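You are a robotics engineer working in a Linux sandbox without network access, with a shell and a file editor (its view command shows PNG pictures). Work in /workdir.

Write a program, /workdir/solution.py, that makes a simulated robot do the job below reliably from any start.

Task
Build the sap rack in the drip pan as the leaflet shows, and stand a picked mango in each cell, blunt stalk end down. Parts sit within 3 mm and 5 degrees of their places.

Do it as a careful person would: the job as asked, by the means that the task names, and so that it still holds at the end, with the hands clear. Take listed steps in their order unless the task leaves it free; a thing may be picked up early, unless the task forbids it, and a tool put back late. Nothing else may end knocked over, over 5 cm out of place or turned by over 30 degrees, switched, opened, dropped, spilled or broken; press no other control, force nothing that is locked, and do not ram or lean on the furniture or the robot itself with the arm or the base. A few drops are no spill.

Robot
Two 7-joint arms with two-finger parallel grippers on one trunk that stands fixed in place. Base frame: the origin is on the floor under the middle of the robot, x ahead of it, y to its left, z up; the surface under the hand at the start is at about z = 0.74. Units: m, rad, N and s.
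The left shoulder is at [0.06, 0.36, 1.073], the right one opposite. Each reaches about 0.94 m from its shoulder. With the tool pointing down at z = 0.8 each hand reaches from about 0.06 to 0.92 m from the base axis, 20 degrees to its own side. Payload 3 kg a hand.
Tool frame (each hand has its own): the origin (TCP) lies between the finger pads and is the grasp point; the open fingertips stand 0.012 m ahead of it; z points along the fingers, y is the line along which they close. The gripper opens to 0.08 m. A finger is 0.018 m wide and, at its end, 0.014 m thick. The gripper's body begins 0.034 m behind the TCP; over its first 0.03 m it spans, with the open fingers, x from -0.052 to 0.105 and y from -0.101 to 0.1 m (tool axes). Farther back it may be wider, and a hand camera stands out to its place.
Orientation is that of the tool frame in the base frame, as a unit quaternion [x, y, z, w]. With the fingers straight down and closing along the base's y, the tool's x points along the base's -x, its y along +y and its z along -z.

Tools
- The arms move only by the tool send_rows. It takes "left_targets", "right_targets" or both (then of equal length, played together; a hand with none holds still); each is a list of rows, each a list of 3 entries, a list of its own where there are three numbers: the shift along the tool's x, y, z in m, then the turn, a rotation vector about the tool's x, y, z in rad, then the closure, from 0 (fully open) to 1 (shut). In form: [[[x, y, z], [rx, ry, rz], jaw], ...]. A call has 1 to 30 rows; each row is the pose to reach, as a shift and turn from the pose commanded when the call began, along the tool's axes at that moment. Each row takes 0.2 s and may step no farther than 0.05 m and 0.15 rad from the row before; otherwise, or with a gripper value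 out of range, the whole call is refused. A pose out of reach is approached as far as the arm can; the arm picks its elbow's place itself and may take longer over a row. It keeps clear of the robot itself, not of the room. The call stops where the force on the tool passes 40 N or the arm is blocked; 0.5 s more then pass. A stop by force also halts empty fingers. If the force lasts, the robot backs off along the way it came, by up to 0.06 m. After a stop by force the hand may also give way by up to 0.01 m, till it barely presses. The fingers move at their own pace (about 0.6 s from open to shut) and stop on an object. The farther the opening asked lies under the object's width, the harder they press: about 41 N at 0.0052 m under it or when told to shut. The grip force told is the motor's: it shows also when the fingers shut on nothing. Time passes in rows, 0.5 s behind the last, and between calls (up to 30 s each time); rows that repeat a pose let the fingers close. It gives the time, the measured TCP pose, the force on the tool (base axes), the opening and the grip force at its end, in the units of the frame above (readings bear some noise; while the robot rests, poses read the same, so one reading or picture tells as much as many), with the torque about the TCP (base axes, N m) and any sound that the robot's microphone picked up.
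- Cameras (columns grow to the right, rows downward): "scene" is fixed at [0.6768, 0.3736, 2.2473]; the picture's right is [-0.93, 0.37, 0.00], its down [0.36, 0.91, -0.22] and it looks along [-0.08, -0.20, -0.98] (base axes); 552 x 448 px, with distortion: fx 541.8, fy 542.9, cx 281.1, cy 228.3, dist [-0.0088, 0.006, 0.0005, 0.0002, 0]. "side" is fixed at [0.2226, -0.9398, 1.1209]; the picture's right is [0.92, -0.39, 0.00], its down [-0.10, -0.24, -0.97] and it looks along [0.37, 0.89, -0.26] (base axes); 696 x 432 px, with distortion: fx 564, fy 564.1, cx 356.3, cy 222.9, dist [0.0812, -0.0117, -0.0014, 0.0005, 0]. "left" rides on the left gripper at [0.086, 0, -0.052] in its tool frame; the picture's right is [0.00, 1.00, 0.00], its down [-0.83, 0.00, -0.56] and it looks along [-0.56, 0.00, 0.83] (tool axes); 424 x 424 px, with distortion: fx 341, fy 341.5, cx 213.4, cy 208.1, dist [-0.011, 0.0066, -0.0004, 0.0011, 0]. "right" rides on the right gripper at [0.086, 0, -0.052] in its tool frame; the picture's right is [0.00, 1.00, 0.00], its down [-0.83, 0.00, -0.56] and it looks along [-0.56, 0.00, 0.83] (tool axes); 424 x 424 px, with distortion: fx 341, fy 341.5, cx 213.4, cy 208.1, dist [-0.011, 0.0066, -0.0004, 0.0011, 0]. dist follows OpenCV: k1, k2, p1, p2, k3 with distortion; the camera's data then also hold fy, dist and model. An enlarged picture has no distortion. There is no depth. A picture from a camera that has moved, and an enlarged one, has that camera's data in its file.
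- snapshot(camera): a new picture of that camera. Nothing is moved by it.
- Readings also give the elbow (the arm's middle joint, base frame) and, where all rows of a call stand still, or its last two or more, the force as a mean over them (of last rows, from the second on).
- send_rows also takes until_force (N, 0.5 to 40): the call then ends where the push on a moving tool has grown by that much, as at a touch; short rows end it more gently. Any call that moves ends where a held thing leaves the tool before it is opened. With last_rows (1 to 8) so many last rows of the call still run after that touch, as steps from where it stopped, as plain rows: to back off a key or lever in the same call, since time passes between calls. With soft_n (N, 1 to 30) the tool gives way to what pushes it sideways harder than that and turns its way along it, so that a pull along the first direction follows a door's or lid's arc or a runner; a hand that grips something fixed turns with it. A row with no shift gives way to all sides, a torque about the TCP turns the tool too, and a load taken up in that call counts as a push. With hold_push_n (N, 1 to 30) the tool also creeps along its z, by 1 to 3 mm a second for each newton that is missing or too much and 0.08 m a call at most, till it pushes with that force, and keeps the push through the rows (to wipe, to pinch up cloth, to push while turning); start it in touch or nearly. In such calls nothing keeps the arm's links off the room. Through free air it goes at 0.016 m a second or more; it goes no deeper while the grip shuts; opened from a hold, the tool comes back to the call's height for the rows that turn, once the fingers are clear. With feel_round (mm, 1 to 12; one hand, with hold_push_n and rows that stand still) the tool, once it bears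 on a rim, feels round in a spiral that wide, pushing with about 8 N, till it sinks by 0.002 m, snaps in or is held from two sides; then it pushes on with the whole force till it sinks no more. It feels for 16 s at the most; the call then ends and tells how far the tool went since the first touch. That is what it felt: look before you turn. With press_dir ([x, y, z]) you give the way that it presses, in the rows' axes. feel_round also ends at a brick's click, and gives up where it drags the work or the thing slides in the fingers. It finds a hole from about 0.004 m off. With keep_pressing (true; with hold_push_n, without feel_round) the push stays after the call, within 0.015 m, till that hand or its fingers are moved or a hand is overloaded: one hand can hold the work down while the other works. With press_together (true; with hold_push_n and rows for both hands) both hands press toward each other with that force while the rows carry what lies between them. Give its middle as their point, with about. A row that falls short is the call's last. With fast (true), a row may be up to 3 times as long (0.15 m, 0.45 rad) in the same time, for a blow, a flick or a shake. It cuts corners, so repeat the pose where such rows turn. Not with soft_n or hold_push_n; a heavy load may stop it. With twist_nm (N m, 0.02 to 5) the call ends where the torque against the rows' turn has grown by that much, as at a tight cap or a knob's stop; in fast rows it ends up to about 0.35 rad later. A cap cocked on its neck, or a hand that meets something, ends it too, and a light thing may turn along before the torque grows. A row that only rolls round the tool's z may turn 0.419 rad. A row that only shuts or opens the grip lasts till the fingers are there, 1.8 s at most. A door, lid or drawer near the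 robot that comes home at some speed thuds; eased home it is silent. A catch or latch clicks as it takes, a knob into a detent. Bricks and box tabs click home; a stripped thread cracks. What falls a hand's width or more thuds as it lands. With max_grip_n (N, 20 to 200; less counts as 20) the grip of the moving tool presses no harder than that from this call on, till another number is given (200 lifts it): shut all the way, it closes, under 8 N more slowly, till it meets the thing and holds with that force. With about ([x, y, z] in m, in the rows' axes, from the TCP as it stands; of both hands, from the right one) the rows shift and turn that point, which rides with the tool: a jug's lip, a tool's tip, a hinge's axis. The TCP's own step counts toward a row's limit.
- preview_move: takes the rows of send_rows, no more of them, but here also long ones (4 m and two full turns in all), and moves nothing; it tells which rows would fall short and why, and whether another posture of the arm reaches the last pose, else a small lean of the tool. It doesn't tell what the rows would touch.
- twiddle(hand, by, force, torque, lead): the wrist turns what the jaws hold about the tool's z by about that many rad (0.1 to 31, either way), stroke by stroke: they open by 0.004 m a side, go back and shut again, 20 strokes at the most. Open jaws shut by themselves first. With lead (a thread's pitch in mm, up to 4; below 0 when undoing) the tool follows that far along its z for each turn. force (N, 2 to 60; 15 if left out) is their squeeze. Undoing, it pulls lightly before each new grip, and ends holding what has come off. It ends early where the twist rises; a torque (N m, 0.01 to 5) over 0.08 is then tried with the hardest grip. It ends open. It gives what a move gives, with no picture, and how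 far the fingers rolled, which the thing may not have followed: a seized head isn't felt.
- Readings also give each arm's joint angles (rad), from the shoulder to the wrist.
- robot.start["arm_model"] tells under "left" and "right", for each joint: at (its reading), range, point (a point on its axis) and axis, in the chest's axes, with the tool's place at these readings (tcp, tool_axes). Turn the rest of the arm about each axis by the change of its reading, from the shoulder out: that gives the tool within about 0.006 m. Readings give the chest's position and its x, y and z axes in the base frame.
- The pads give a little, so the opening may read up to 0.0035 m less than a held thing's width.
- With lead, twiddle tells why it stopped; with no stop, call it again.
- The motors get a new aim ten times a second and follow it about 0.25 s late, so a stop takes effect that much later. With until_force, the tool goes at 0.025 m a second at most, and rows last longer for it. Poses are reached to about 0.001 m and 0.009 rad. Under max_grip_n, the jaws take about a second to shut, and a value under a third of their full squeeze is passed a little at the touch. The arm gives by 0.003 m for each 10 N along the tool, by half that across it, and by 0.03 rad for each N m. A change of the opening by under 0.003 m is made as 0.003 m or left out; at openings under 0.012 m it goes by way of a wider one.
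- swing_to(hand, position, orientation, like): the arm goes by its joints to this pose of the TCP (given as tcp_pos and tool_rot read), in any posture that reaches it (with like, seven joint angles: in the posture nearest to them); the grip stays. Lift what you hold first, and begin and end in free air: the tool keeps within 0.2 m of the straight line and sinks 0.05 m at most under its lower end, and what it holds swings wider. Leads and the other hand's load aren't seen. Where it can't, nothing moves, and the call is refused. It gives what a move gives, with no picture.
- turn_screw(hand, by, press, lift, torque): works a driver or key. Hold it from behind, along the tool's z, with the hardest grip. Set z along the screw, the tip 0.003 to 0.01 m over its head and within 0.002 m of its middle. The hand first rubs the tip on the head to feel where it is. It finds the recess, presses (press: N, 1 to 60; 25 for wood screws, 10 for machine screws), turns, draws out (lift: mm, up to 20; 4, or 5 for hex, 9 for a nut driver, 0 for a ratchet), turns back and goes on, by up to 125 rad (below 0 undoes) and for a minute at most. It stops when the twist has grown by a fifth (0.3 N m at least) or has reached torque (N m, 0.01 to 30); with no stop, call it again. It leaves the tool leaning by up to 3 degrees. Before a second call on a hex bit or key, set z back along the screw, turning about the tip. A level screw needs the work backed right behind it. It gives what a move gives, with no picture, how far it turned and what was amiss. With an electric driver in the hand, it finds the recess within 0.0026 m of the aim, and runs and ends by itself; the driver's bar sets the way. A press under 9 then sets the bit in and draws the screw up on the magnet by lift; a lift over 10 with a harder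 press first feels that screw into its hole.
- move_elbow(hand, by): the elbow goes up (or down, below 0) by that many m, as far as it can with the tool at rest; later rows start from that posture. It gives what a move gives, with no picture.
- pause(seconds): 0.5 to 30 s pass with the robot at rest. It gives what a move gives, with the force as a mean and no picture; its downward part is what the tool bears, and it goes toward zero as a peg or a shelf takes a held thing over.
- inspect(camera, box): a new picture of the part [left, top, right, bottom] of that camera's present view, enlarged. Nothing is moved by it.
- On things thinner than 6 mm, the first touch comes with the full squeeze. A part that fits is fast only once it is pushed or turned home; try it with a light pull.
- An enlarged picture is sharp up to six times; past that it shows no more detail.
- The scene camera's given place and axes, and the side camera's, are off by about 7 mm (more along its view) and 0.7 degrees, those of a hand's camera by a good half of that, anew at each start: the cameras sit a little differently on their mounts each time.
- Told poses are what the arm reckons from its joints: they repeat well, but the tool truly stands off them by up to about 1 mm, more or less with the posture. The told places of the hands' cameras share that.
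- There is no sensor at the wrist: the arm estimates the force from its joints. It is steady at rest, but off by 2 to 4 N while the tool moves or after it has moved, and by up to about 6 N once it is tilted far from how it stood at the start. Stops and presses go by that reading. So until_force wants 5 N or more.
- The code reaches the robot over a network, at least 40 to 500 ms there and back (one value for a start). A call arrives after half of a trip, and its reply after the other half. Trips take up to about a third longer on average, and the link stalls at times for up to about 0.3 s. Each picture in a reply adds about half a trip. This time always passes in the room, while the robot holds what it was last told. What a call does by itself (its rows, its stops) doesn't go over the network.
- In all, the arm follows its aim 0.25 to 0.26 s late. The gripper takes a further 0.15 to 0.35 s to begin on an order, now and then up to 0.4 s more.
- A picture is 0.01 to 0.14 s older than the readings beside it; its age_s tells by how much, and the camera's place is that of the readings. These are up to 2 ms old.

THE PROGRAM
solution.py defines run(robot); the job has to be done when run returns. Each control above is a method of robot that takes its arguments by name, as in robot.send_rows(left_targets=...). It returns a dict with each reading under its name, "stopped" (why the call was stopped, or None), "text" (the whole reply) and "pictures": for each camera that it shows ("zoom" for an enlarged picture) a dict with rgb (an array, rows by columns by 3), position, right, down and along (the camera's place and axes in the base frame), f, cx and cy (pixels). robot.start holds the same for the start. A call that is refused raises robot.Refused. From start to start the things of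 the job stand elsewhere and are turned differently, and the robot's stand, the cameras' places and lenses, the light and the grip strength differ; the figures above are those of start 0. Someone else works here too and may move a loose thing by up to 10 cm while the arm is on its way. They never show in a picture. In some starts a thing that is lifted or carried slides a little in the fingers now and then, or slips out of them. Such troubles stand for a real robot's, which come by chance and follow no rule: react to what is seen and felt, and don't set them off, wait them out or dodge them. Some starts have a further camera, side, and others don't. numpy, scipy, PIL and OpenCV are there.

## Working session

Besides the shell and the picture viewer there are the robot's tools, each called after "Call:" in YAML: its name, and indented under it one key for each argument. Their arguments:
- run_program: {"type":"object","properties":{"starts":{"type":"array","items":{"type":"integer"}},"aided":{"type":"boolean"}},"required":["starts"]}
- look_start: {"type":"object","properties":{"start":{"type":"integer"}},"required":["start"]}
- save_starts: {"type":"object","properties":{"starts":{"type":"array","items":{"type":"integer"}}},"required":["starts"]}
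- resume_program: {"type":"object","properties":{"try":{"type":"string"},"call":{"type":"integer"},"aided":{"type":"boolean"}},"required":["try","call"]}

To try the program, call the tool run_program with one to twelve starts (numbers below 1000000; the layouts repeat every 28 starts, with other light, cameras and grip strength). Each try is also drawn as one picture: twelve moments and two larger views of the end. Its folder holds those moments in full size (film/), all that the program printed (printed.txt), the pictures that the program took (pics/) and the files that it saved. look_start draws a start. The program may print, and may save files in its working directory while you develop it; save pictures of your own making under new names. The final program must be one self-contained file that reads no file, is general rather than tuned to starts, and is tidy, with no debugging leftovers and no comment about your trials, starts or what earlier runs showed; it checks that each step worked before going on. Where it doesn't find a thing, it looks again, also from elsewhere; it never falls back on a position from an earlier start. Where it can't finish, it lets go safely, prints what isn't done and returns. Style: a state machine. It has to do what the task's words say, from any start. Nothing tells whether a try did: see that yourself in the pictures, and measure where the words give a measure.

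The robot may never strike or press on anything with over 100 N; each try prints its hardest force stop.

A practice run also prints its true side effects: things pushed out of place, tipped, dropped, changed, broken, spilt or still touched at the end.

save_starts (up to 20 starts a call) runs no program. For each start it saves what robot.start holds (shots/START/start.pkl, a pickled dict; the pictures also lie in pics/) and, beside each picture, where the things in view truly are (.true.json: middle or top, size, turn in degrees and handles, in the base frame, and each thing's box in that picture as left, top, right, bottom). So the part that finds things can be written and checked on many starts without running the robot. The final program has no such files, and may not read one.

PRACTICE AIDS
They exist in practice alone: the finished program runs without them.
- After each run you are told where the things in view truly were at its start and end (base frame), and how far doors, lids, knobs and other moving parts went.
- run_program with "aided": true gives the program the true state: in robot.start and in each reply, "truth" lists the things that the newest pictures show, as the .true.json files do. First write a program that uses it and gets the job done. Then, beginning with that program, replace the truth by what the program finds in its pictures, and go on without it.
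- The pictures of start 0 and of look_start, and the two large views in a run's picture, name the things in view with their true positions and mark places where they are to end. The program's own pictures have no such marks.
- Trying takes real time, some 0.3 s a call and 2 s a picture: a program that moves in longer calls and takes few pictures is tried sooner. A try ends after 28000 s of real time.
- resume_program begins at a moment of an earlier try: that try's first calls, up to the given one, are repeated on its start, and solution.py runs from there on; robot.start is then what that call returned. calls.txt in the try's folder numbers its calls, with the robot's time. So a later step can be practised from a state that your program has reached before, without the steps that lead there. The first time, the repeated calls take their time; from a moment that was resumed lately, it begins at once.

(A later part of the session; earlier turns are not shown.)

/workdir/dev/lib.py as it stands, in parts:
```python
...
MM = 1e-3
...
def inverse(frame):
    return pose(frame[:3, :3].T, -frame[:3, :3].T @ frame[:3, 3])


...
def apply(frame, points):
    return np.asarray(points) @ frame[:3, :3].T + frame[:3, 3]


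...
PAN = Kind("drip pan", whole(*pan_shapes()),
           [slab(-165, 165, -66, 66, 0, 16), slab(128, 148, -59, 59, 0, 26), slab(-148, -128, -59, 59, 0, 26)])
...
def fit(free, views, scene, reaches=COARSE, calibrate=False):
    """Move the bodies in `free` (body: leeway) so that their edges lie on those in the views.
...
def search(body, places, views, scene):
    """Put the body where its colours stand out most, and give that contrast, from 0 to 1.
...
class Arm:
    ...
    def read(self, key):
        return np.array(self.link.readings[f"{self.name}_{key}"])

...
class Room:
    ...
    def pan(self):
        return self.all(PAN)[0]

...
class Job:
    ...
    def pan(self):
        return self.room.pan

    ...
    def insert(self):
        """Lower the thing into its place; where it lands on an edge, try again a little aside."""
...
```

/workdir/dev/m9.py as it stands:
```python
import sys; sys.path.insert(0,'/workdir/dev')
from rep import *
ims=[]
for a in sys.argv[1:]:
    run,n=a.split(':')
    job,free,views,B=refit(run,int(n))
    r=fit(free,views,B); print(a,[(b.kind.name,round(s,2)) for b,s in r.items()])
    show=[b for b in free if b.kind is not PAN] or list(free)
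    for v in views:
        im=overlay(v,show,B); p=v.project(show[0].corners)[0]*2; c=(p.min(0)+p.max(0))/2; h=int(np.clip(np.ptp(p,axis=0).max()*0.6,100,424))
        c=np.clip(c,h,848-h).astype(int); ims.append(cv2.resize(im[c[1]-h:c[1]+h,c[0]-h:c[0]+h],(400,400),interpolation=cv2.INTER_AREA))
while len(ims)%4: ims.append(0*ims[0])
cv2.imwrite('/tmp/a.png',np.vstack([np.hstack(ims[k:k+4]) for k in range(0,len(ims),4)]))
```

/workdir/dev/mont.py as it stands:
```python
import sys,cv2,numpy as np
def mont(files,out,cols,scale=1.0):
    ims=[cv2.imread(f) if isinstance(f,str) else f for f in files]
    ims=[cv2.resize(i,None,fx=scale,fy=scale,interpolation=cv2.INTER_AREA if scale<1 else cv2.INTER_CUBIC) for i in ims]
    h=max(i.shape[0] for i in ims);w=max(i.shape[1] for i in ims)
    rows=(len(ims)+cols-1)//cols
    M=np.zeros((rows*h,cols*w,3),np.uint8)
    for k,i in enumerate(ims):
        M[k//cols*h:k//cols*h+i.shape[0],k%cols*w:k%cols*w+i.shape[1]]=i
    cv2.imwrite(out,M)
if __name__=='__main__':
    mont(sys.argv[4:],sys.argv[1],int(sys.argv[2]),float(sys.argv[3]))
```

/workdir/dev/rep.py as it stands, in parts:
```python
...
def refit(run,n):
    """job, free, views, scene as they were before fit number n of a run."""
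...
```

Call:
run_program:
  starts: [2,6,8,10,11,13,16]
  aided: true

```text
start 2: the program crashed; ended at 1194 s after 729 calls; force stops 0; side effects: none; picture: runs/026_start2/film.png
truly, at the start (base frame, m): drip pan middle [0.496, 0.099, 0.753], turned -13.0 degrees; end plate middle [0.457, -0.175, 0.795], turned -5.0 degrees; end plate middle [0.453, -0.217, 0.795], turned -5.0 degrees; cell divider middle [0.469, -0.05, 0.766], turned -5.0 degrees; cell divider middle [0.465, -0.091, 0.766], turned -5.0 degrees; cell divider middle [0.461, -0.133, 0.766], turned -5.0 degrees; bearer rod middle [0.596, 0.447, 0.761], turned -105.0 degrees; side rail middle [0.678, 0.425, 0.766], turned -105.0 degrees; bearer rod middle [0.637, 0.436, 0.761], turned -105.0 degrees; side rail middle [0.718, 0.414, 0.766], turned -105.0 degrees; picked mango middle [0.622, -0.168, 0.763], turned -9.0 degrees; picked mango middle [0.785, -0.269, 0.763], turned 12.0 degrees; picked mango middle [0.558, -0.325, 0.763], turned 10.0 degrees; picked mango middle [0.74, 0.088, 0.763], turned -86.0 degrees; plate stand middle [0.461, -0.133, 0.75], turned -95.0 degrees; rail rest middle [0.658, 0.43, 0.751], turned -105.0 degrees
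truly, at the end (base frame, m): drip pan middle [0.496, 0.099, 0.753], turned -13.0 degrees; end plate middle [0.63, 0.067, 0.792], turned -103.0 degrees; end plate middle [0.362, 0.132, 0.792], turned 76.0 degrees; cell divider middle [0.496, 0.099, 0.822], turned 76.0 degrees; cell divider middle [0.429, 0.116, 0.822], turned 76.0 degrees; cell divider middle [0.563, 0.083, 0.822], turned -104.0 degrees; bearer rod middle [0.5, 0.117, 0.784], turned -14.0 degrees; side rail middle [0.504, 0.133, 0.822], turned -14.0 degrees; bearer rod middle [0.492, 0.082, 0.784], turned -14.0 degrees; side rail middle [0.488, 0.066, 0.821], turned -14.0 degrees; picked mango middle [0.458, 0.117, 0.839], turned -45.0 degrees; picked mango middle [0.592, 0.085, 0.839], turned -46.0 degrees; picked mango middle [0.525, 0.101, 0.839], turned -46.0 degrees; picked mango middle [0.393, 0.133, 0.839], turned -53.0 degrees; plate stand middle [0.461, -0.133, 0.75], turned -95.0 degrees
carry: the drip pan is not where it was
insert: the end plate does not go into its place
Traceback (most recent call last):
  File "solution.py", line 1978, in run
    try: Job(robot).run()
         ~~~~~~~~~~~~~~^^
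  File "solution.py", line 1429, in run
    state = getattr(self, state.name.lower())()
  File "solution.py", line 1950, in g
    try: r = f(self)
             ~^^^^^^
  File "solution.py", line 1828, in inspect
    self.examine_rack(self.rack_views())
    ~~~~~~~~~~~~~~~~~^^^^^^^^^^^^^^^^^^^
  File "solution.py", line 1622, in examine_rack
    self.amiss += [body] * (gone or body.seat is None)
                  ~~~~~~~^~~~~~~~~~~~~~~~~~~~~~~~~~~~~
TypeError: can't multiply sequence by non-int of type 'numpy.bool'

start 6: the program ran to its end; ended at 2106 s after 1324 calls; force stops 0; side effects: none; picture: runs/026_start6/film.png
truly, at the start (base frame, m): drip pan middle [0.63, 0.054, 0.753], turned 157.0 degrees; end plate middle [0.663, -0.258, 0.795], turned 1.0 degrees; end plate middle [0.664, -0.3, 0.795], turned 1.0 degrees; cell divider middle [0.659, -0.132, 0.766], turned 1.0 degrees; cell divider middle [0.66, -0.174, 0.766], turned 1.0 degrees; cell divider middle [0.662, -0.216, 0.766], turned 1.0 degrees; bearer rod middle [0.724, 0.407, 0.761], turned -72.0 degrees; side rail middle [0.804, 0.433, 0.766], turned -72.0 degrees; bearer rod middle [0.764, 0.42, 0.761], turned -72.0 degrees; side rail middle [0.844, 0.447, 0.766], turned -72.0 degrees; picked mango middle [0.808, -0.169, 0.763], turned -8.0 degrees; picked mango middle [0.853, -0.261, 0.763], turned 4.0 degrees; picked mango middle [0.811, -0.378, 0.763], turned -24.0 degrees; picked mango middle [0.885, 0.062, 0.763], turned -94.0 degrees; plate stand middle [0.662, -0.216, 0.75], turned -89.0 degrees; leaflet middle [1.031, -0.005, 0.873], turned -90.0 degrees
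truly, at the end (base frame, m): drip pan middle [0.63, 0.054, 0.753], turned 157.0 degrees; end plate middle [0.757, -0.001, 0.792], turned 67.0 degrees; end plate middle [0.503, 0.108, 0.792], turned 67.0 degrees; cell divider middle [0.659, -0.132, 0.766], turned 1.0 degrees; cell divider middle [0.661, -0.174, 0.766], turned 1.0 degrees; cell divider middle [0.662, -0.216, 0.766], turned 1.0 degrees; bearer rod middle [0.624, 0.038, 0.784], turned -23.0 degrees; side rail middle [0.804, 0.433, 0.766], turned -72.0 degrees; bearer rod middle [0.637, 0.069, 0.784], turned 157.0 degrees; side rail middle [0.844, 0.446, 0.766], turned -72.0 degrees; picked mango middle [0.808, -0.169, 0.763], turned -8.0 degrees; picked mango middle [0.853, -0.261, 0.763], turned 4.0 degrees; picked mango middle [0.811, -0.378, 0.763], turned -24.0 degrees; picked mango middle [0.885, 0.062, 0.763], turned -94.0 degrees
grasp: the left hand did not get to its goal: it fell short
grasp: the left hand did not get to its goal: it fell short
grasp: the left hand did not get to its goal: it fell short
grasp: the left hand did not get to its goal: it fell short
insert: the end plate does not go into its place
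grasp: the left hand did not get to its goal: it fell short
grasp: the left hand did not get to its goal: it fell short
carry: the drip pan is not where it was
grasp: the left hand did not get to its goal: it fell short
grasp: the left hand did not get to its goal: it fell short
grasp: the left hand did not get to its goal: it fell short
grasp: the left hand did not get to its goal: it fell short
grasp: the left hand did not get to its goal: it fell short
Not seen in place: bearer rod, side rail, side rail, cell divider, cell divider, cell divider, mango, mango, mango, mango.

start 8: the program ran to its end; ended at 1857 s after 1150 calls; force stops 0; side effects: none; picture: runs/026_start8/film.png
truly, at the start (base frame, m): drip pan middle [0.66, 0.108, 0.753], turned -82.0 degrees; end plate middle [0.542, -0.276, 0.795], turned -32.0 degrees; end plate middle [0.52, -0.311, 0.795], turned -32.0 degrees; cell divider middle [0.609, -0.169, 0.766], turned -32.0 degrees; cell divider middle [0.587, -0.204, 0.766], turned -32.0 degrees; cell divider middle [0.565, -0.24, 0.766], turned -32.0 degrees; bearer rod middle [0.629, 0.499, 0.761], turned -108.0 degrees; side rail middle [0.709, 0.473, 0.766], turned -108.0 degrees; bearer rod middle [0.669, 0.486, 0.761], turned -108.0 degrees; side rail middle [0.749, 0.46, 0.766], turned -108.0 degrees; picked mango middle [0.795, -0.14, 0.763], turned 6.0 degrees; picked mango middle [0.766, -0.218, 0.763], turned 0.0 degrees; picked mango middle [0.854, -0.326, 0.763], turned -32.0 degrees; picked mango middle [0.83, 0.033, 0.763], turned -109.0 degrees; plate stand middle [0.565, -0.24, 0.75], turned -122.0 degrees; rail rest middle [0.689, 0.479, 0.751], turned -108.0 degrees
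truly, at the end (base frame, m): drip pan middle [0.66, 0.108, 0.753], turned -82.0 degrees; end plate middle [0.641, 0.245, 0.792], turned 8.0 degrees; end plate middle [0.679, -0.029, 0.792], turned 8.0 degrees; cell divider middle [0.65, 0.176, 0.822], turned 8.0 degrees; cell divider middle [0.669, 0.039, 0.822], turned -172.0 degrees; cell divider middle [0.66, 0.108, 0.822], turned -172.0 degrees; bearer rod middle [0.706, 0.13, 0.769], turned -67.0 degrees; side rail middle [0.625, 0.103, 0.822], turned -82.0 degrees; bearer rod middle [0.642, 0.106, 0.784], turned -82.0 degrees; side rail middle [0.694, 0.113, 0.822], turned -82.0 degrees; picked mango middle [0.795, -0.14, 0.763], turned 6.0 degrees; picked mango middle [0.679, 0.001, 0.841], turned 166.0 degrees; picked mango middle [0.671, 0.069, 0.799], turned 13.0 degrees; picked mango middle [0.649, 0.205, 0.83], turned 92.0 degrees
check: the mango is not seen in its place
choose: there is no way to bring the next mango to the rack
choose: there is no way to bring the next mango to the rack
choose: there is no way to bring the next mango to the rack
choose: there is no way to bring the next mango to the rack
choose: there is no way to bring the next mango to the rack
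choose: there is no way to bring the next mango to the rack
choose: there is no way to bring the next mango to the rack
choose: there is no way to bring the next mango to the rack
choose: there is no way to bring the next mango to the rack
choose: there is no way to bring the next mango to the rack
choose: there is no way to bring the next mango to the rack
choose: there is no way to bring the next mango to the rack
Not seen in place: mango, mango.

start 10: the program ran to its end; ended at 937 s after 569 calls; force stops 0; side effects: none; picture: runs/026_start10/film.png
truly, at the start (base frame, m): drip pan middle [0.51, 0.015, 0.753], turned -38.0 degrees; end plate middle [0.543, -0.372, 0.795], turned 12.0 degrees; end plate middle [0.552, -0.413, 0.795], turned 12.0 degrees; cell divider middle [0.517, -0.248, 0.766], turned 12.0 degrees; cell divider middle [0.525, -0.289, 0.766], turned 12.0 degrees; cell divider middle [0.534, -0.331, 0.766], turned 12.0 degrees; bearer rod middle [0.624, 0.33, 0.761], turned -72.0 degrees; side rail middle [0.704, 0.356, 0.766], turned -72.0 degrees; bearer rod middle [0.664, 0.343, 0.761], turned -72.0 degrees; side rail middle [0.744, 0.369, 0.766], turned -72.0 degrees; picked mango middle [0.714, -0.228, 0.763], turned 16.0 degrees; picked mango middle [0.717, -0.325, 0.763], turned 1.0 degrees; picked mango middle [0.699, -0.465, 0.763], turned 23.0 degrees; picked mango middle [0.758, -0.02, 0.763], turned -52.0 degrees; plate stand middle [0.534, -0.331, 0.75], turned -78.0 degrees; rail rest middle [0.684, 0.349, 0.751], turned -72.0 degrees
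truly, at the end (base frame, m): drip pan middle [0.51, 0.015, 0.753], turned -38.0 degrees; end plate middle [0.619, -0.071, 0.792], turned 52.0 degrees; end plate middle [0.402, 0.1, 0.792], turned 52.0 degrees; cell divider middle [0.51, 0.015, 0.821], turned 52.0 degrees; cell divider middle [0.565, -0.028, 0.821], turned 52.0 degrees; cell divider middle [0.456, 0.057, 0.821], turned 52.0 degrees; bearer rod middle [0.499, 0.001, 0.784], turned -38.0 degrees; side rail middle [0.532, 0.042, 0.821], turned -38.0 degrees; bearer rod middle [0.521, 0.029, 0.784], turned -38.0 degrees; side rail middle [0.489, -0.013, 0.821], turned -38.0 degrees; picked mango middle [0.594, -0.045, 0.841], turned -74.0 degrees; picked mango middle [0.539, 0.002, 0.839], turned -75.0 degrees; picked mango middle [0.485, 0.045, 0.839], turned -77.0 degrees; picked mango middle [0.432, 0.075, 0.838], turned 125.0 degrees
The rack is built and the mangoes stand in it.

start 11: the program crashed; ended at 986 s after 611 calls; force stops 0; side effects: none; picture: runs/026_start11/film.png
truly, at the start (base frame, m): drip pan middle [0.467, 0.12, 0.753], turned 162.0 degrees; end plate middle [0.479, -0.209, 0.795], turned 4.0 degrees; end plate middle [0.482, -0.251, 0.795], turned 4.0 degrees; cell divider middle [0.471, -0.083, 0.766], turned 4.0 degrees; cell divider middle [0.473, -0.125, 0.766], turned 4.0 degrees; cell divider middle [0.476, -0.167, 0.766], turned 4.0 degrees; bearer rod middle [0.542, 0.478, 0.761], turned -112.0 degrees; side rail middle [0.621, 0.446, 0.766], turned -112.0 degrees; bearer rod middle [0.581, 0.462, 0.761], turned -112.0 degrees; side rail middle [0.659, 0.43, 0.766], turned -112.0 degrees; picked mango middle [0.643, -0.076, 0.763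], turned 3.0 degrees; picked mango middle [0.713, -0.182, 0.763], turned 26.0 degrees; picked mango middle [0.584, -0.357, 0.763], turned -13.0 degrees; picked mango middle [0.732, 0.159, 0.763], turned -108.0 degrees; rail rest middle [0.601, 0.454, 0.751], turned -112.0 degrees; plate stand middle [0.476, -0.167, 0.75], turned -86.0 degrees
truly, at the end (base frame, m): drip pan middle [0.467, 0.12, 0.753], turned 162.0 degrees; end plate middle [0.336, 0.163, 0.792], turned -108.0 degrees; end plate middle [0.598, 0.077, 0.792], turned 72.0 degrees; cell divider middle [0.532, 0.099, 0.821], turned 72.0 degrees; cell divider middle [0.401, 0.141, 0.822], turned 72.0 degrees; cell divider middle [0.467, 0.12, 0.821], turned 71.0 degrees; bearer rod middle [0.473, 0.136, 0.784], turned -18.0 degrees; side rail middle [0.456, 0.087, 0.821], turned -18.0 degrees; bearer rod middle [0.462, 0.103, 0.784], turned -18.0 degrees; side rail middle [0.478, 0.153, 0.821], turned -18.0 degrees; picked mango middle [0.431, 0.14, 0.839], turned -48.0 degrees; picked mango middle [0.567, 0.093, 0.841], turned -70.0 degrees; picked mango middle [0.497, 0.118, 0.839], turned -55.0 degrees; picked mango middle [0.372, 0.15, 0.838], turned 152.0 degrees; plate stand middle [0.476, -0.167, 0.75], turned -86.0 degrees
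Traceback (most recent call last):
  File "solution.py", line 1978, in run
    try: Job(robot).run()
         ~~~~~~~~~~~~~~^^
  File "solution.py", line 1429, in run
    state = getattr(self, state.name.lower())()
  File "solution.py", line 1950, in g
    try: r = f(self)
             ~^^^^^^
  File "solution.py", line 1828, in inspect
    self.examine_rack(self.rack_views())
    ~~~~~~~~~~~~~~~~~^^^^^^^^^^^^^^^^^^^
  File "solution.py", line 1622, in examine_rack
    self.amiss += [body] * (gone or body.seat is None)
                  ~~~~~~~^~~~~~~~~~~~~~~~~~~~~~~~~~~~~
TypeError: can't multiply sequence by non-int of type 'numpy.bool'

start 13: the program ran to its end; ended at 995 s after 621 calls; force stops 0; side effects: none; picture: runs/026_start13/film.png
truly, at the start (base frame, m): drip pan middle [0.493, 0.007, 0.753], turned 164.0 degrees; end plate middle [0.439, -0.285, 0.795], turned 24.0 degrees; end plate middle [0.457, -0.323, 0.795], turned 24.0 degrees; cell divider middle [0.388, -0.17, 0.766], turned 24.0 degrees; cell divider middle [0.405, -0.208, 0.766], turned 24.0 degrees; cell divider middle [0.422, -0.246, 0.766], turned 24.0 degrees; bearer rod middle [0.556, 0.293, 0.761], turned -94.0 degrees; side rail middle [0.641, 0.288, 0.766], turned -94.0 degrees; bearer rod middle [0.598, 0.291, 0.761], turned -94.0 degrees; side rail middle [0.683, 0.285, 0.766], turned -94.0 degrees; picked mango middle [0.611, -0.188, 0.763], turned -13.0 degrees; picked mango middle [0.608, -0.316, 0.763], turned 4.0 degrees; picked mango middle [0.701, -0.423, 0.763], turned 26.0 degrees; picked mango middle [0.733, -0.041, 0.763], turned -94.0 degrees; rail rest middle [0.62, 0.289, 0.751], turned -94.0 degrees; plate stand middle [0.422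, -0.246, 0.75], turned -66.0 degrees
truly, at the end (base frame, m): drip pan middle [0.493, 0.007, 0.753], turned 164.0 degrees; end plate middle [0.36, 0.044, 0.792], turned 74.0 degrees; end plate middle [0.626, -0.031, 0.792], turned 74.0 degrees; cell divider middle [0.493, 0.006, 0.822], turned 74.0 degrees; cell divider middle [0.56, -0.012, 0.822], turned 74.0 degrees; cell divider middle [0.427, 0.025, 0.822], turned 74.0 degrees; bearer rod middle [0.489, -0.01, 0.784], turned -16.0 degrees; side rail middle [0.484, -0.027, 0.821], turned -16.0 degrees; bearer rod middle [0.497, 0.024, 0.784], turned -16.0 degrees; side rail middle [0.503, 0.04, 0.822], turned -16.0 degrees; picked mango middle [0.389, 0.035, 0.838], turned -5.0 degrees; picked mango middle [0.593, -0.014, 0.84], turned -60.0 degrees; picked mango middle [0.456, 0.025, 0.838], turned -43.0 degrees; picked mango middle [0.524, 0.006, 0.839], turned -55.0 degrees
The rack is built and the mangoes stand in it.

start 16: the program crashed; ended at 1091 s after 714 calls; force stops 0; side effects: none; picture: runs/026_start16/film.png
truly, at the start (base frame, m): drip pan middle [0.545, 0.026, 0.753], turned -81.0 degrees; end plate middle [0.558, -0.349, 0.795], turned -7.0 degrees; end plate middle [0.553, -0.391, 0.795], turned -7.0 degrees; cell divider middle [0.574, -0.224, 0.766], turned -7.0 degrees; cell divider middle [0.569, -0.266, 0.766], turned -7.0 degrees; cell divider middle [0.563, -0.307, 0.766], turned -7.0 degrees; bearer rod middle [0.641, 0.365, 0.761], turned -97.0 degrees; side rail middle [0.725, 0.355, 0.766], turned -97.0 degrees; bearer rod middle [0.683, 0.36, 0.761], turned -97.0 degrees; side rail middle [0.767, 0.351, 0.766], turned -97.0 degrees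; picked mango middle [0.731, -0.149, 0.763], turned -15.0 degrees; picked mango middle [0.724, -0.274, 0.763], turned -8.0 degrees; picked mango middle [0.806, -0.386, 0.763], turned -31.0 degrees; picked mango middle [0.727, -0.004, 0.763], turned -92.0 degrees; rail rest middle [0.704, 0.358, 0.751], turned -97.0 degrees; plate stand middle [0.563, -0.307, 0.75], turned -97.0 degrees
truly, at the end (base frame, m): drip pan middle [0.545, 0.026, 0.753], turned -81.0 degrees; end plate middle [0.523, 0.162, 0.792], turned 9.0 degrees; end plate middle [0.567, -0.11, 0.792], turned 9.0 degrees; cell divider middle [0.534, 0.094, 0.822], turned 9.0 degrees; cell divider middle [0.545, 0.026, 0.822], turned 9.0 degrees; cell divider middle [0.556, -0.042, 0.822], turned 9.0 degrees; bearer rod middle [0.527, 0.024, 0.784], turned -81.0 degrees; side rail middle [0.579, 0.031, 0.821], turned -81.0 degrees; bearer rod middle [0.562, 0.029, 0.784], turned -81.0 degrees; side rail middle [0.511, 0.02, 0.822], turned -81.0 degrees; picked mango middle [0.566, -0.076, 0.841], turned -170.0 degrees; picked mango middle [0.54, 0.066, 0.839], turned -64.0 degrees; picked mango middle [0.551, -0.006, 0.839], turned -67.0 degrees; picked mango middle [0.522, 0.121, 0.838], turned 71.0 degrees
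carry: the cell divider has slipped out of the fingers
recover: a thing has slipped out of the fingers
insert: a thing has slipped out of the fingers
choose: there is no way to bring the next mango to the rack
approach: the mango is not where it was
choose: there is no way to bring the next mango to the rack
Traceback (most recent call last):
  File "solution.py", line 1978, in run
    try: Job(robot).run()
         ~~~~~~~~~~~~~~^^
  File "solution.py", line 1429, in run
    state = getattr(self, state.name.lower())()
  File "solution.py", line 1950, in g
    try: r = f(self)
             ~^^^^^^
  File "solution.py", line 1529, in take_stock
    self.examine_rack(self.rack_views())
    ~~~~~~~~~~~~~~~~~^^^^^^^^^^^^^^^^^^^
  File "solution.py", line 1622, in examine_rack
    self.amiss += [body] * (gone or body.seat is None)
                  ~~~~~~~^~~~~~~~~~~~~~~~~~~~~~~~~~~~~
TypeError: can't multiply sequence by non-int of type 'numpy.bool'
```

```bash
cd /workdir; python3 dev/rp.py 026 | sed 's/ the / /g; s/!!\[[0-9]*\] there is no way to bring next mango to rack!!/NW/g; s/did not get to its goal: it fell short/short/g' | cut -c1-1500
```

```text
026_start2 manNl(-20,-16,up,az150) {f67 man 0.88 1,0,-3,-0,-0,-0} pla0r {f73 pan 0.35 -1,1,0,-0,-0,0} !![101] drip pan is not where it was!! pla1r {f118 pla 0.21 2,-0,-2,0,1,-0} manNr(-20,0,un,az-151) pla0l ~ins ~ins ~ins ~ins ~ins !![217] end plate does not go into its place!! pla0l rod0l {f198 rod 0.58 3,0,0,-0,-0,-0} ~ins rod1l {f212 rod 0.67 3,-0,0,-0,-0,-0} rai0l rai1l div0r div1l div2r ref[518] ref[519] ref[520] {f261 div 0.08 -1,-0,-6,0,-3,0} {f262 div 0.95 0,-0,-3,-0,1,-0} div2r man3l(48,-15,un,az-135) L17 man2l(26,-15,un,az-135) L13 man1r(26,-15,un,az-135) L16 man0r(26,-15,un,az-135) {f315 man 0.84 1,-0,-3,-1,0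,0} L17 CRASH T:t78 h130,t75 h134,t76 h132,t76 h133

026_start6 manNl(33,-13,un,az119) !![52] left hand short!! manNl(18,-16,un,az119) !![90] left hand short!! manNl(18,0,up,az119) !![131] left hand short!! manNl(33,-13,un,az119) !![171] left hand short!! pla0r ~ins ~ins ~ins ~ins ~ins !![264] end plate does not go into its place!! pla1r manNr(-20,-16,up,az-95) manNr(-20,-16,un,az-146) manNl(33,-15,un,az119) !![336] left hand short!! manNl(18,0,un,az119) !![376] left hand short!! manNl(36,-16,un,az-61) pla0r rod0l <[482] OFFSEAT bearer rod None [-5.26  0.23 -3.37] [0.16 0.19]> rod0l rod0l rod0l <[541] OFFSEAT bearer rod None [-6.13  0.62 -2.88] [0.28 0.11]> rod0l {f471 rod 0.20 -0,0,1,0,0,0} rod0l ~ins <[589] OFFSEAT bearer rod None [-5.1   0.64 -2.56] [0.21 0.27]> rod0l rod0l <[633] OFFSEAT bearer rod None [ 9.15 -0.4  -8.08] [0.27 0.18]> rod0l {f515 rod 0.24 -0,0,0,0,0,0} {f516 rod 0.22 -0,-0,0,0,0,0} rod0l <[681] OFFSEAT bearer rod None [-4.16  0.71 -3.51] [0.21 0.25]> rod0l <[717] OFFSEAT bearer rod None [-4.75 -0.3  -2.65] [0.4  0.58]> rod0l rod0l <[769] OFFSEAT bearer rod None [-5.16 -0.23 -3.52] [0.23 0.22]> rod0l <[806] OFFSEAT bearer rod None [-3.46  0.22 -2.68] [0.3  0.52]> rod0l rod0l {f599 rod 0.58 -3,-0,-0,-0,0,0} <[848] OFFSEAT bearer rod None [-4.86  0.32 -2.43] [0.31 0.29]> rod0l {f615 rod 0.67 -3,0,-0,-0,0,0} <[885] OFFSEAT bearer rod None [-4.46  0.46 -2.53] [0.3  0.13]> rod0l rod1l rod0l <[965] OFFSEAT bearer rod None [-6.98  0.05 -4.57] [0.3  0.29]> rod0l {f661 rod 0.19 -1,0,1,0,1,0} {f662 rod 0.21 -1,-0,0,-

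026_start8 manNl(-2,0,un,az132) pla0r pla1l rod0l <[202] OFFSEAT bearer rod None [-2.87  0.12 -1.26] [0.11 0.08]> rod0l <[241] OFFSEAT bearer rod None [-2.28  0.27 -2.14] [0.22 0.24]> rod0l <[280] OFFSEAT bearer rod None [-2.57 -0.13 -2.43] [0.11 0.21]> rod0l ~ins ~ins <[335] OFFSEAT bearer rod None [ 2.42 -0.96  1.18] [0.26 0.38]> rod0l <[374] OFFSEAT bearer rod None [-2.66  0.47 -2.96] [0.11 0.62]> rod0l {f194 rod 0.23 0,0,-0,0,0,-0} ~ins <[421] OFFSEAT bearer rod None [ 1.09 -0.69 -8.07] [2.53 0.25]> rod0l rod1l rai0l rai1l div2l ~ins div0r div1r man3l(48,-15,un,az45) L16 man0r(10,-15,un,az-90) {f304 man 0.69 1,-1,-3,3,0,1} L2 man1r(20,-19,up,az180) {f320 man 0.69 3,0,-2,-1,-0,-0} !![827] mango is not seen in its place!! <[853] OFFSEAT mango None [ -8.24  -3.29 -13.56] [10.47 64.42]> NW <[880] OFFSEAT mango None [ -8.17  -3.78 -13.52] [11.09 63.44]> NW <[907] OFFSEAT mango None [ -8.04  -3.28 -14.17] [10.77 65.11]> NW <[932] OFFSEAT mango None [ -8.05  -3.13 -13.97] [10.7 64.9]> NW <[959] OFFSEAT mango None [ -8.08  -2.93 -13.93] [10.58 64.6 ]> NW <[986] OFFSEAT mango None [ -8.02  -2.97 -13.89] [10.74 64.6 ]> NW <[1013] OFFSEAT mango None [ -8.11  -3.04 -13.73] [10.56 64.79]> NW <[1040] OFFSEAT mango None [ -8.17  -3.59 -13.77] [10.75 64.46]> NW <[1067] OFFSEAT mango None [ -8.09  -3.06 -13.91] [10.55 64.82]> NW <[1094] OFFSEAT mango None [ -8.11  -3.13 -14.19] [10.58 64.78]> NW <[1121] OFFSEAT mango None [ -8.09  -3.05 -14.18] [10.57 64.93]> NW <[1148] OFFSEAT mango None

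026_start10 pla0r pla1r rod0l rod1l rai0l rai1l div2r div0r div1r ~ins man3l(5,-19,up,az180) L1 man2r(26,-15,un,az-135) {f180 man 0.82 1,-0,-3,0,1,1} L16 man1r(26,-15,un,az-135) L15 man0r(10,-15,un,az-105) L6 T:t83 h125,t77 h132,t76 h131,t91 h123

026_start11 pla0r ref[59] ref[59] pla1r {f80 pla 0.21 0,-0,-1,0,1,0} {f81 pla 0.17 -1,-0,-2,-0,1,0} pla1r ~ins ~ins rod0l rod1l rai0l rai1l div0l div1r ~ins div2r ref[397] ref[398] ref[398] man3l(5,-19,up,az180) ~gra {f180 man 0.89 4,0,-2,5,6,-1} man3l(11,-23,up,az180) L3 man2r(48,-15,un,az-135) {f194 man 0.83 2,0,-3,-1,-0,0} L17 man1r(26,-15,un,az-135) {f208 man 0.87 2,0,-2,-2,1,4} L15 man0r(10,-15,un,az-105) L5 CRASH T:t77 h133,t84 h126,t77 h131,t92 h124

026_start13 manNr(-20,0,un,az31) pla0r pla1l rod1l rod0l rai0l rai1l div0l div1l div2l man3l(10,-19,un,az0) L2 man2r(26,-15,un,az-135) {f186 man 0.87 -0,-0,-4,-1,0,0} L17 man1r(26,-15,un,az-135) L16 man0r(10,-15,un,az-105) {f214 man 0.64 0,-1,-3,1,4,3} man0r(14,-16,un,az-120) L13 T:t89 h123,t77 h128,t76 h133,t76 h131

026_start16 pla0r pla1r rod0l rod1l rai0l rai1l div0r !![293] cell divider has slipped out of fingers!! <[294] lost send_rows thud> !![294] a thing has slipped out of fingers!! div0r div1r div2r man3l(48,-15,un,az45) L16 man2r(38,-15,un,az-45) L2 man1r(26,-15,un,az-45) {f260 man 0.84 1,-0,-2,-1,5,2} man1r(31,-16,un,az-30) L2 man0r(10,-15,un,az-90) <[603] lost send_rows [563. -77. 881.] > !![603] a thing has slipped out of fingers!! NW manNl(-18,0,un,az43) !![661] mango is not where it was!! NW CRASH T:t90 h121,t83 h126,t88 h122,t78 h133
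```

```bash
cd /workdir && grep -h "mount" runs/026_start2/debug.txt | head -8 | cut -c1-100; grep -h "mount" runs/022_start2/debug.txt | head -8| cut -c1-100; grep "drip pan\|end plate share\|stopped\|left at.*w 0.004" runs/026_start2/debug.txt | awk -F'[][]' '$2<=222' | cut -c1-150 | sed 's/stopped: stopped in/ST/; s/(left hand).*//' | sed -n '3,200p' | awk 'NR<=22 || NR>52' | head -64
```

```text
[10] mount left [ 0.55  1.27  0.94 -0.    0.06 -0.15]
[20] mount right [ 0.2  -1.12 -3.42  0.11  0.1  -0.08]
[26] mount right [-0.43 -1.16 -3.29  0.08  0.39 -0.19]
[26] mount right [-0.74 -1.33 -3.36 -0.    0.49 -0.28]
[33] mount left [ 0.53  0.91  1.16 -0.24  0.07 -0.16]
[33] mount left [ 0.55  1.    1.1  -0.18  0.08 -0.12]
[9] mount left [ 0.57  1.27  0.94 -0.    0.05 -0.15]
[18] mount right [ 0.21 -1.13 -3.42  0.1   0.1  -0.08]
[24] mount right [-0.56 -1.1  -3.32  0.1   0.47 -0.22]
[24] mount right [-0.86 -1.25 -3.37  0.04  0.53 -0.35]
[31] mount left [ 0.29  1.04  1.02 -0.14  0.18 -0.2 ]
[31] mount left [ 0.56  0.94  1.05 -0.2   0.08 -0.13]
[33] fit25 drip pan share 0.77 moved [ 0.89  0.52  0.22 -0.02 -0.02 -0.03] at [494.12  99.05 740.42] 166.5
[33] fit26 drip pan share 0.52 moved [ 1.2   0.5   0.16 -0.02 -0.01 -0.03] at [499.66  97.74 740.35] 166.5
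[33] fit27 drip pan share 0.56 moved [ 0.86  0.56  0.25 -0.02  0.02 -0.04] at [488.31 100.39 740.46] 166.5
[40] fit31 drip pan share 0.75 moved [-0.95 -1.23 -0.55 -0.07  0.08 -0.06] at [495.33 100.03 739.87] 166.5
[40] fit32 drip pan share 0.56 moved [-0.41 -0.84 -0.17 -0.02  0.08 -0.07] at [500.55  98.37 740.25] 166.4
[40] fit33 drip pan share 0.15 moved [-0.58 -0.79 -0.41 -0.02  0.04 -0.11] at [489.03 101.08 740.02] 166.4
[40] fit34 end plate share 0.87 moved [ 0.23 -0.09 -0.22 -0.03  0.03 -0.01] at [ 453.58 -217.51  747.79] -5.5
[40] fit35 end plate share 0.80 moved [ 0.1  -0.04 -0.2  -0.   -0.01 -0.07] at [ 457.44 -175.64  747.8 ] -5.5
[40]    drip pan None [495.33 100.03 739.87] 166.5 up 1.0
[80] fit70 end plate share 0.92 moved [-0.13  0.04  0.1   0.07  0.01  0.04] at [ 453.5  -217.25  748.33] -5.4
[82] fit72 end plate share 1.00 moved [-0.08 -0.01  0.1  -0.   -0.03 -0.04] at [ 453.35 -217.12  748.73] -5.3
[101] fit73 drip pan share 0.35 moved [-0.55  0.66  0.08 -0.02 -0.03  0.08] at [495.7   99.25 739.96] 166.5
[101] SETBACK the drip pan is not where it was
[115] fit74 drip pan share 0.85 moved [-0.01  0.79  0.42 -0.02  0.02 -0.01] at [495.15  99.25 740.29] 166.4
[115] fit75 drip pan share 0.48 moved [-0.23  0.71  0.26 -0.02  0.02  0.03] at [501.21  97.88 740.14] 166.5
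[115] fit76 drip pan share 0.59 moved [-0.07  0.8   0.28 -0.02  0.    0.  ] at [489.37 100.64 740.15] 166.5
[122] fit80 drip pan share 0.92 moved [-0.12  0.11 -0.15  0.05 -0.02  0.01] at [495.25  99.12 740.14] 166.5
[122] fit81 drip pan share 0.67 moved [0.44 0.08 0.15 0.04 0.02 0.02] at [500.54  97.87 740.45] 166.5
[122] fit82 drip pan share 0.15 moved [-0.41  0.08 -0.01  0.03 -0.    0.03] at [489.7  100.49 740.28] 166.5
[122] fit83 end plate share 0.56 moved [-0.49  0.1   0.03 -0.3   0.02 -0.11] at [ 456.01 -175.72  748.21] -5.8
[122] fit84 end plate share 0.56 moved [-0.11  0.05  0.03  0.01  0.04 -0.04] at [ 455.9  -175.66  748.24] -5.8
[122] fit85 end plate share 0.56 moved [-0.49  0.1   0.03 -0.3   0.02 -0.11] at [ 456.01 -175.72  748.21] -5.8
[208] left at [630.2  68.7 845.6] F [0.4 0.5 0.6] w 0.0044 g 36.9
[212] fit141 drip pan share 0.90 moved [-0.29  0.01 -0.03  0.01  0.01  0.02] at [495.88  99.6  739.7 ] 166.4
[212] fit142 end plate share 0.94 moved [ 0.15  0.03 -0.02  0.03 -0.1   0.06] at [629.37  68.   775.31] 76.7
[216] ST row 6 
[216] left at [629.4  64.9 846. ] F [0.8 0.9 0.7] w 0.0044 g 37.4
[218] left at [629.   65.7 980.3] F [ 1.2 -0.8 -3.6] w 0.0044 g 37.0
```

```bash
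cd /workdir && awk -F'[][]' '$2>=165 && $2<=216' runs/026_start2/debug.txt | grep -v "stopped\|==" | cut -c1-130 | head -40; python3 dev/m9.py 026_start2:73 026_start2:118 026_start2:142 026_start11:80
```

```text
[168] left at [ 457.1 -174.8  832.3] F [ 0.8 -0.1 -1.3] w 0.0044 g 37.5
[169] left at [ 456.2 -175.4  856.5] F [ 0.7 -0.2 -1.6] w 0.0044 g 37.0
[173] right at [ 299.9 -579.8 1180. ] F [-1.3  0.4 -0.4] w 0.0801 g 0.0
[177] fit131 drip pan share 0.87 moved [ 0.62 -0.29 -0.36 -0.02 -0.06 -0.08] at [495.59  99.91 740.21] 166.5
[177] fit132 end plate share 0.89 moved [-0.74 -0.01  0.44  0.02  0.15  0.06] at [629.38  66.45 875.84] 77.1
[180] fit133 drip pan share 0.89 moved [-0.6   0.75  0.07  0.01  0.05 -0.02] at [496.    99.03 740.28] 166.5
[180] fit134 end plate share 0.87 moved [ 0.01 -0.01  0.13  0.    0.06  0.01] at [630.27  68.2  777.47] 76.7
[184] left at [629.5  66.6 845.9] F [-0.3 -0.3  1.6] w 0.0044 g 36.8
[188] fit135 drip pan share 0.90 moved [ 0.24 -0.44 -0.25 -0.01 -0.03 -0.02] at [495.87  99.51 740.04] 166.5
[188] fit136 end plate share 0.92 moved [ 0.07  0.09 -0.03  0.08 -0.05  0.01] at [630.56  67.59 776.94] 76.2
[192] left at [630.1  68.4 845.5] F [-0.4 -0.5 -0.7] w 0.0044 g 37.2
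[196] fit137 drip pan share 0.87 moved [-0.   -0.04 -0.2  -0.02 -0.   -0.06] at [495.88  99.55 739.84] 166.4
[196] fit138 end plate share 0.94 moved [ 0.17  0.07 -0.02  0.04 -0.12  0.03] at [630.15  67.24 776.32] 76.2
[200] left at [629.9  66.6 845.1] F [1.3 1.1 0. ] w 0.0044 g 36.7
[204] fit139 drip pan share 0.87 moved [ 0.3  -0.06 -0.1   0.01 -0.02 -0.02] at [495.6   99.68 739.74] 166.4
[204] fit140 end plate share 0.92 moved [-0.13 -0.06  0.01 -0.07  0.08 -0.07] at [629.11  67.36 775.83] 76.2
[208] left at [630.2  68.7 845.6] F [0.4 0.5 0.6] w 0.0044 g 36.9
[212] fit141 drip pan share 0.90 moved [-0.29  0.01 -0.03  0.01  0.01  0.02] at [495.88  99.6  739.7 ] 166.4
[212] fit142 end plate share 0.94 moved [ 0.15  0.03 -0.02  0.03 -0.1   0.06] at [629.37  68.   775.31] 76.7
[216] left at [629.4  64.9 846. ] F [0.8 0.9 0.7] w 0.0044 g 37.4
026_start2:73 [('drip pan', np.float64(0.35))]
026_start2:118 [('end plate', np.float64(0.21))]
026_start2:142 [('end plate', np.float64(0.94))]
026_start11:80 [('end plate', np.float64(0.21))]
```

View /tmp/a.png

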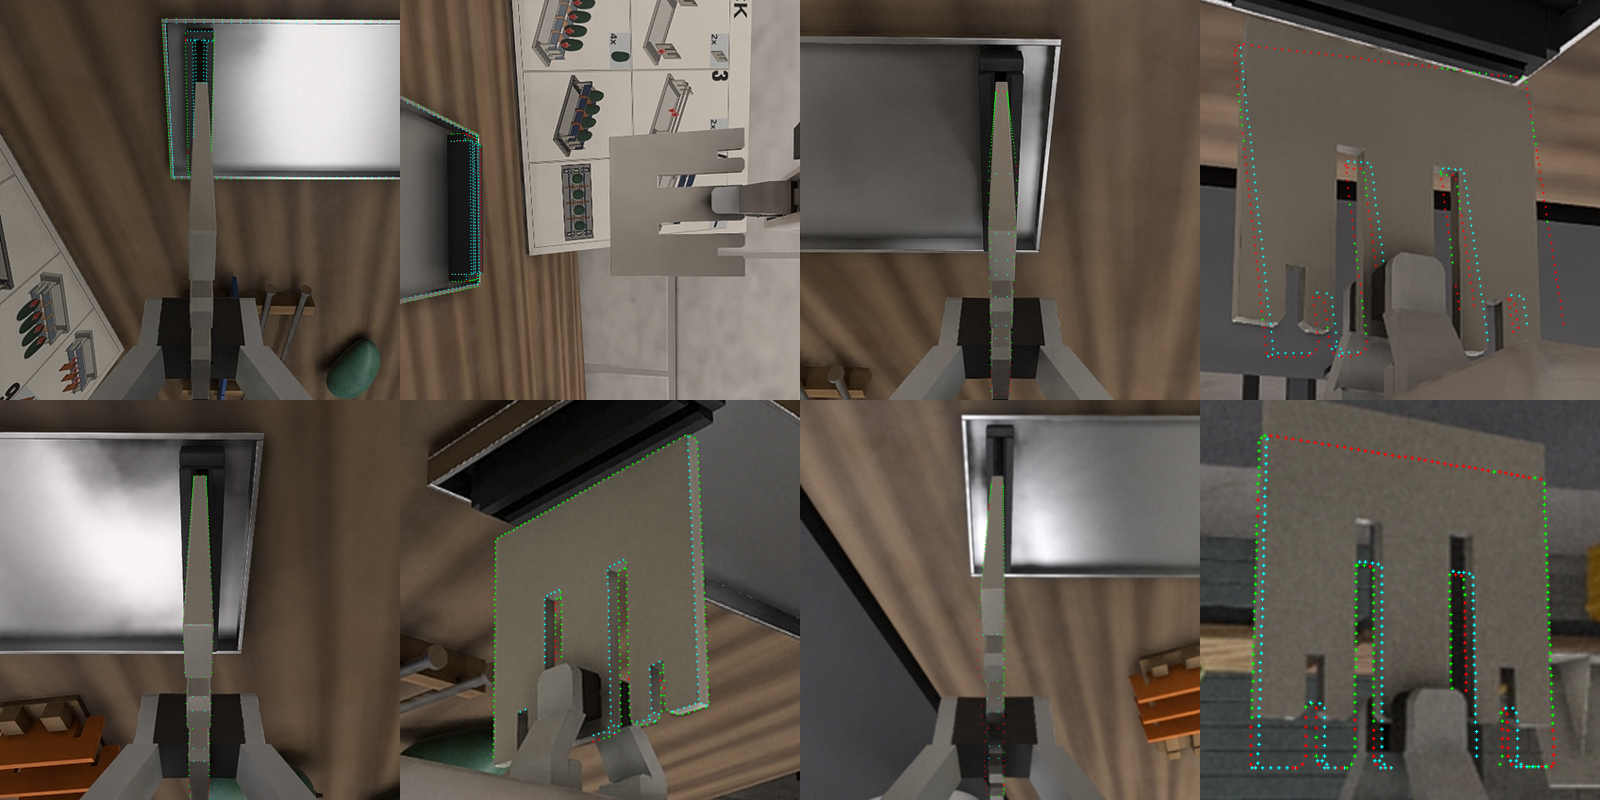

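```bash
cd /workdir && cat /tmp/src_old/[a-z]_*.py > /tmp/libold.py && cat > dev/m11.py <<'E'
import sys; sys.path.insert(0,'/workdir/dev'); sys.path.insert(0,'/tmp')
from rep import *
import libold,lib,re
new=PAN.pieces; old=[(libold.PAN.pieces[i][0],np.eye(4)) for i in (0,1)]
for run in sys.argv[1:]:
    txt=open(f'runs/{run}/debug.txt').read().split('\n'); state=''; kind=''
    for i,l in enumerate(txt):
        if '== ' in l: state=l.split()[2]
        if ' plan ' in l: kind=l
        m=re.search(r'fit(\d+) drip pan',l)
        if m and state=='insert' and 'plate' in kind:
            out=[]
            for pieces in (new,old):
                PAN.pieces=pieces
                job,free,views,B=refit(run,int(m[1])); s=fit(free,views,B)[job.pan]
                out.append(inverse(views[0].tool)@job.pan.pose)   # pan seen from the holder's camera
                told=inverse(views[0].told)@job.pan.pose
                if pieces is new: d=(inverse(told)@out[-1])[:3,3]/MM; P=job.pan.pose
            nxt=[k for k in txt[i:i+6] if ' at [' in k and ' F ' in k]
            z=re.search(r'at \[([^]]*)\]',nxt[0])[1].split() if nxt else [0,0,0]
            p=apply(inverse(P),np.array([float(x) for x in z])*MM)/MM
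            print(run,m[1],kind.split()[2][0],'old-new',(inverse(out[0])@out[1])[:2,3]/MM,'station',d[:2],'tcp in pan',p)
E
python3 dev/m11.py 026_start2 026_start6 026_start11 026_start10
```

```text
026_start2 115 r old-new [ 0.01 -0.2 ] station [-0.02 -0.06] tcp in pan [137.49  -1.28  88.39]
026_start2 133 l old-new [ 0.   -0.02] station [-0.01 -0.05] tcp in pan [-137.62    0.16  105.3 ]
026_start2 135 l old-new [-0.    0.02] station [ 0.01 -0.09] tcp in pan [-137.98   -1.35  105.21]
026_start2 137 l old-new [-0.  0.] station [ 0.01 -0.08] tcp in pan [-138.2     0.31  105.02]
026_start2 139 l old-new [-0.    0.03] station [ 0.03 -0.07] tcp in pan [-138.26   -1.77  105.66]
026_start2 141 l old-new [-0. -0.] station [ 0.   -0.08] tcp in pan [-138.11    2.17  106.07]
026_start2 184 l old-new [0.01 0.16] station [-0.02 -0.02] tcp in pan [-137.73    0.61   88.51]
026_start6 249 r old-new [0.01 0.09] station [-0.03  0.02] tcp in pan [-138.37   -1.02  105.6 ]
026_start6 251 r old-new [ 0.01 -0.02] station [-0.01  0.14] tcp in pan [-138.36   -2.5   106.11]
026_start6 253 r old-new [0.01 0.13] station [-0.01  0.08] tcp in pan [-137.87    0.77  106.32]
026_start6 255 r old-new [0.01 0.1 ] station [-0.    0.08] tcp in pan [-138.32   -3.56  106.61]
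026_start6 257 r old-new [0.01 0.1 ] station [-0.01  0.09] tcp in pan [-138.42    1.66  105.86]
026_start6 300 r old-new [ 0.01 -0.15] station [-0.04 -0.  ] tcp in pan [138.43  -0.44  88.47]
026_start6 418 r old-new [0. 0.] station [-0.03  0.1 ] tcp in pan [-138.06    0.05   89.81]
026_start11 71 r old-new [ 0.01 -0.03] station [-0.04 -0.01] tcp in pan [-138.11   -0.29   88.63]
026_start11 85 r old-new [-0.01  0.03] station [ 0.02 -0.02] tcp in pan [137.86   0.04 118.66]
026_start11 87 r old-new [0.01 0.17] station [ 0.01 -0.02] tcp in pan [137.85   0.37 118.8 ]
026_start11 89 r old-new [0.01 0.12] station [ 0.03 -0.01] tcp in pan [138.28  -0.92 102.45]
026_start10 69 r old-new [0.02 0.07] station [-0.02  0.03] tcp in pan [-138.57   -1.35   88.3 ]
026_start10 79 r old-new [ 0.08 -0.31] station [-0.03  0.05] tcp in pan [137.94  -0.8   88.74]
```

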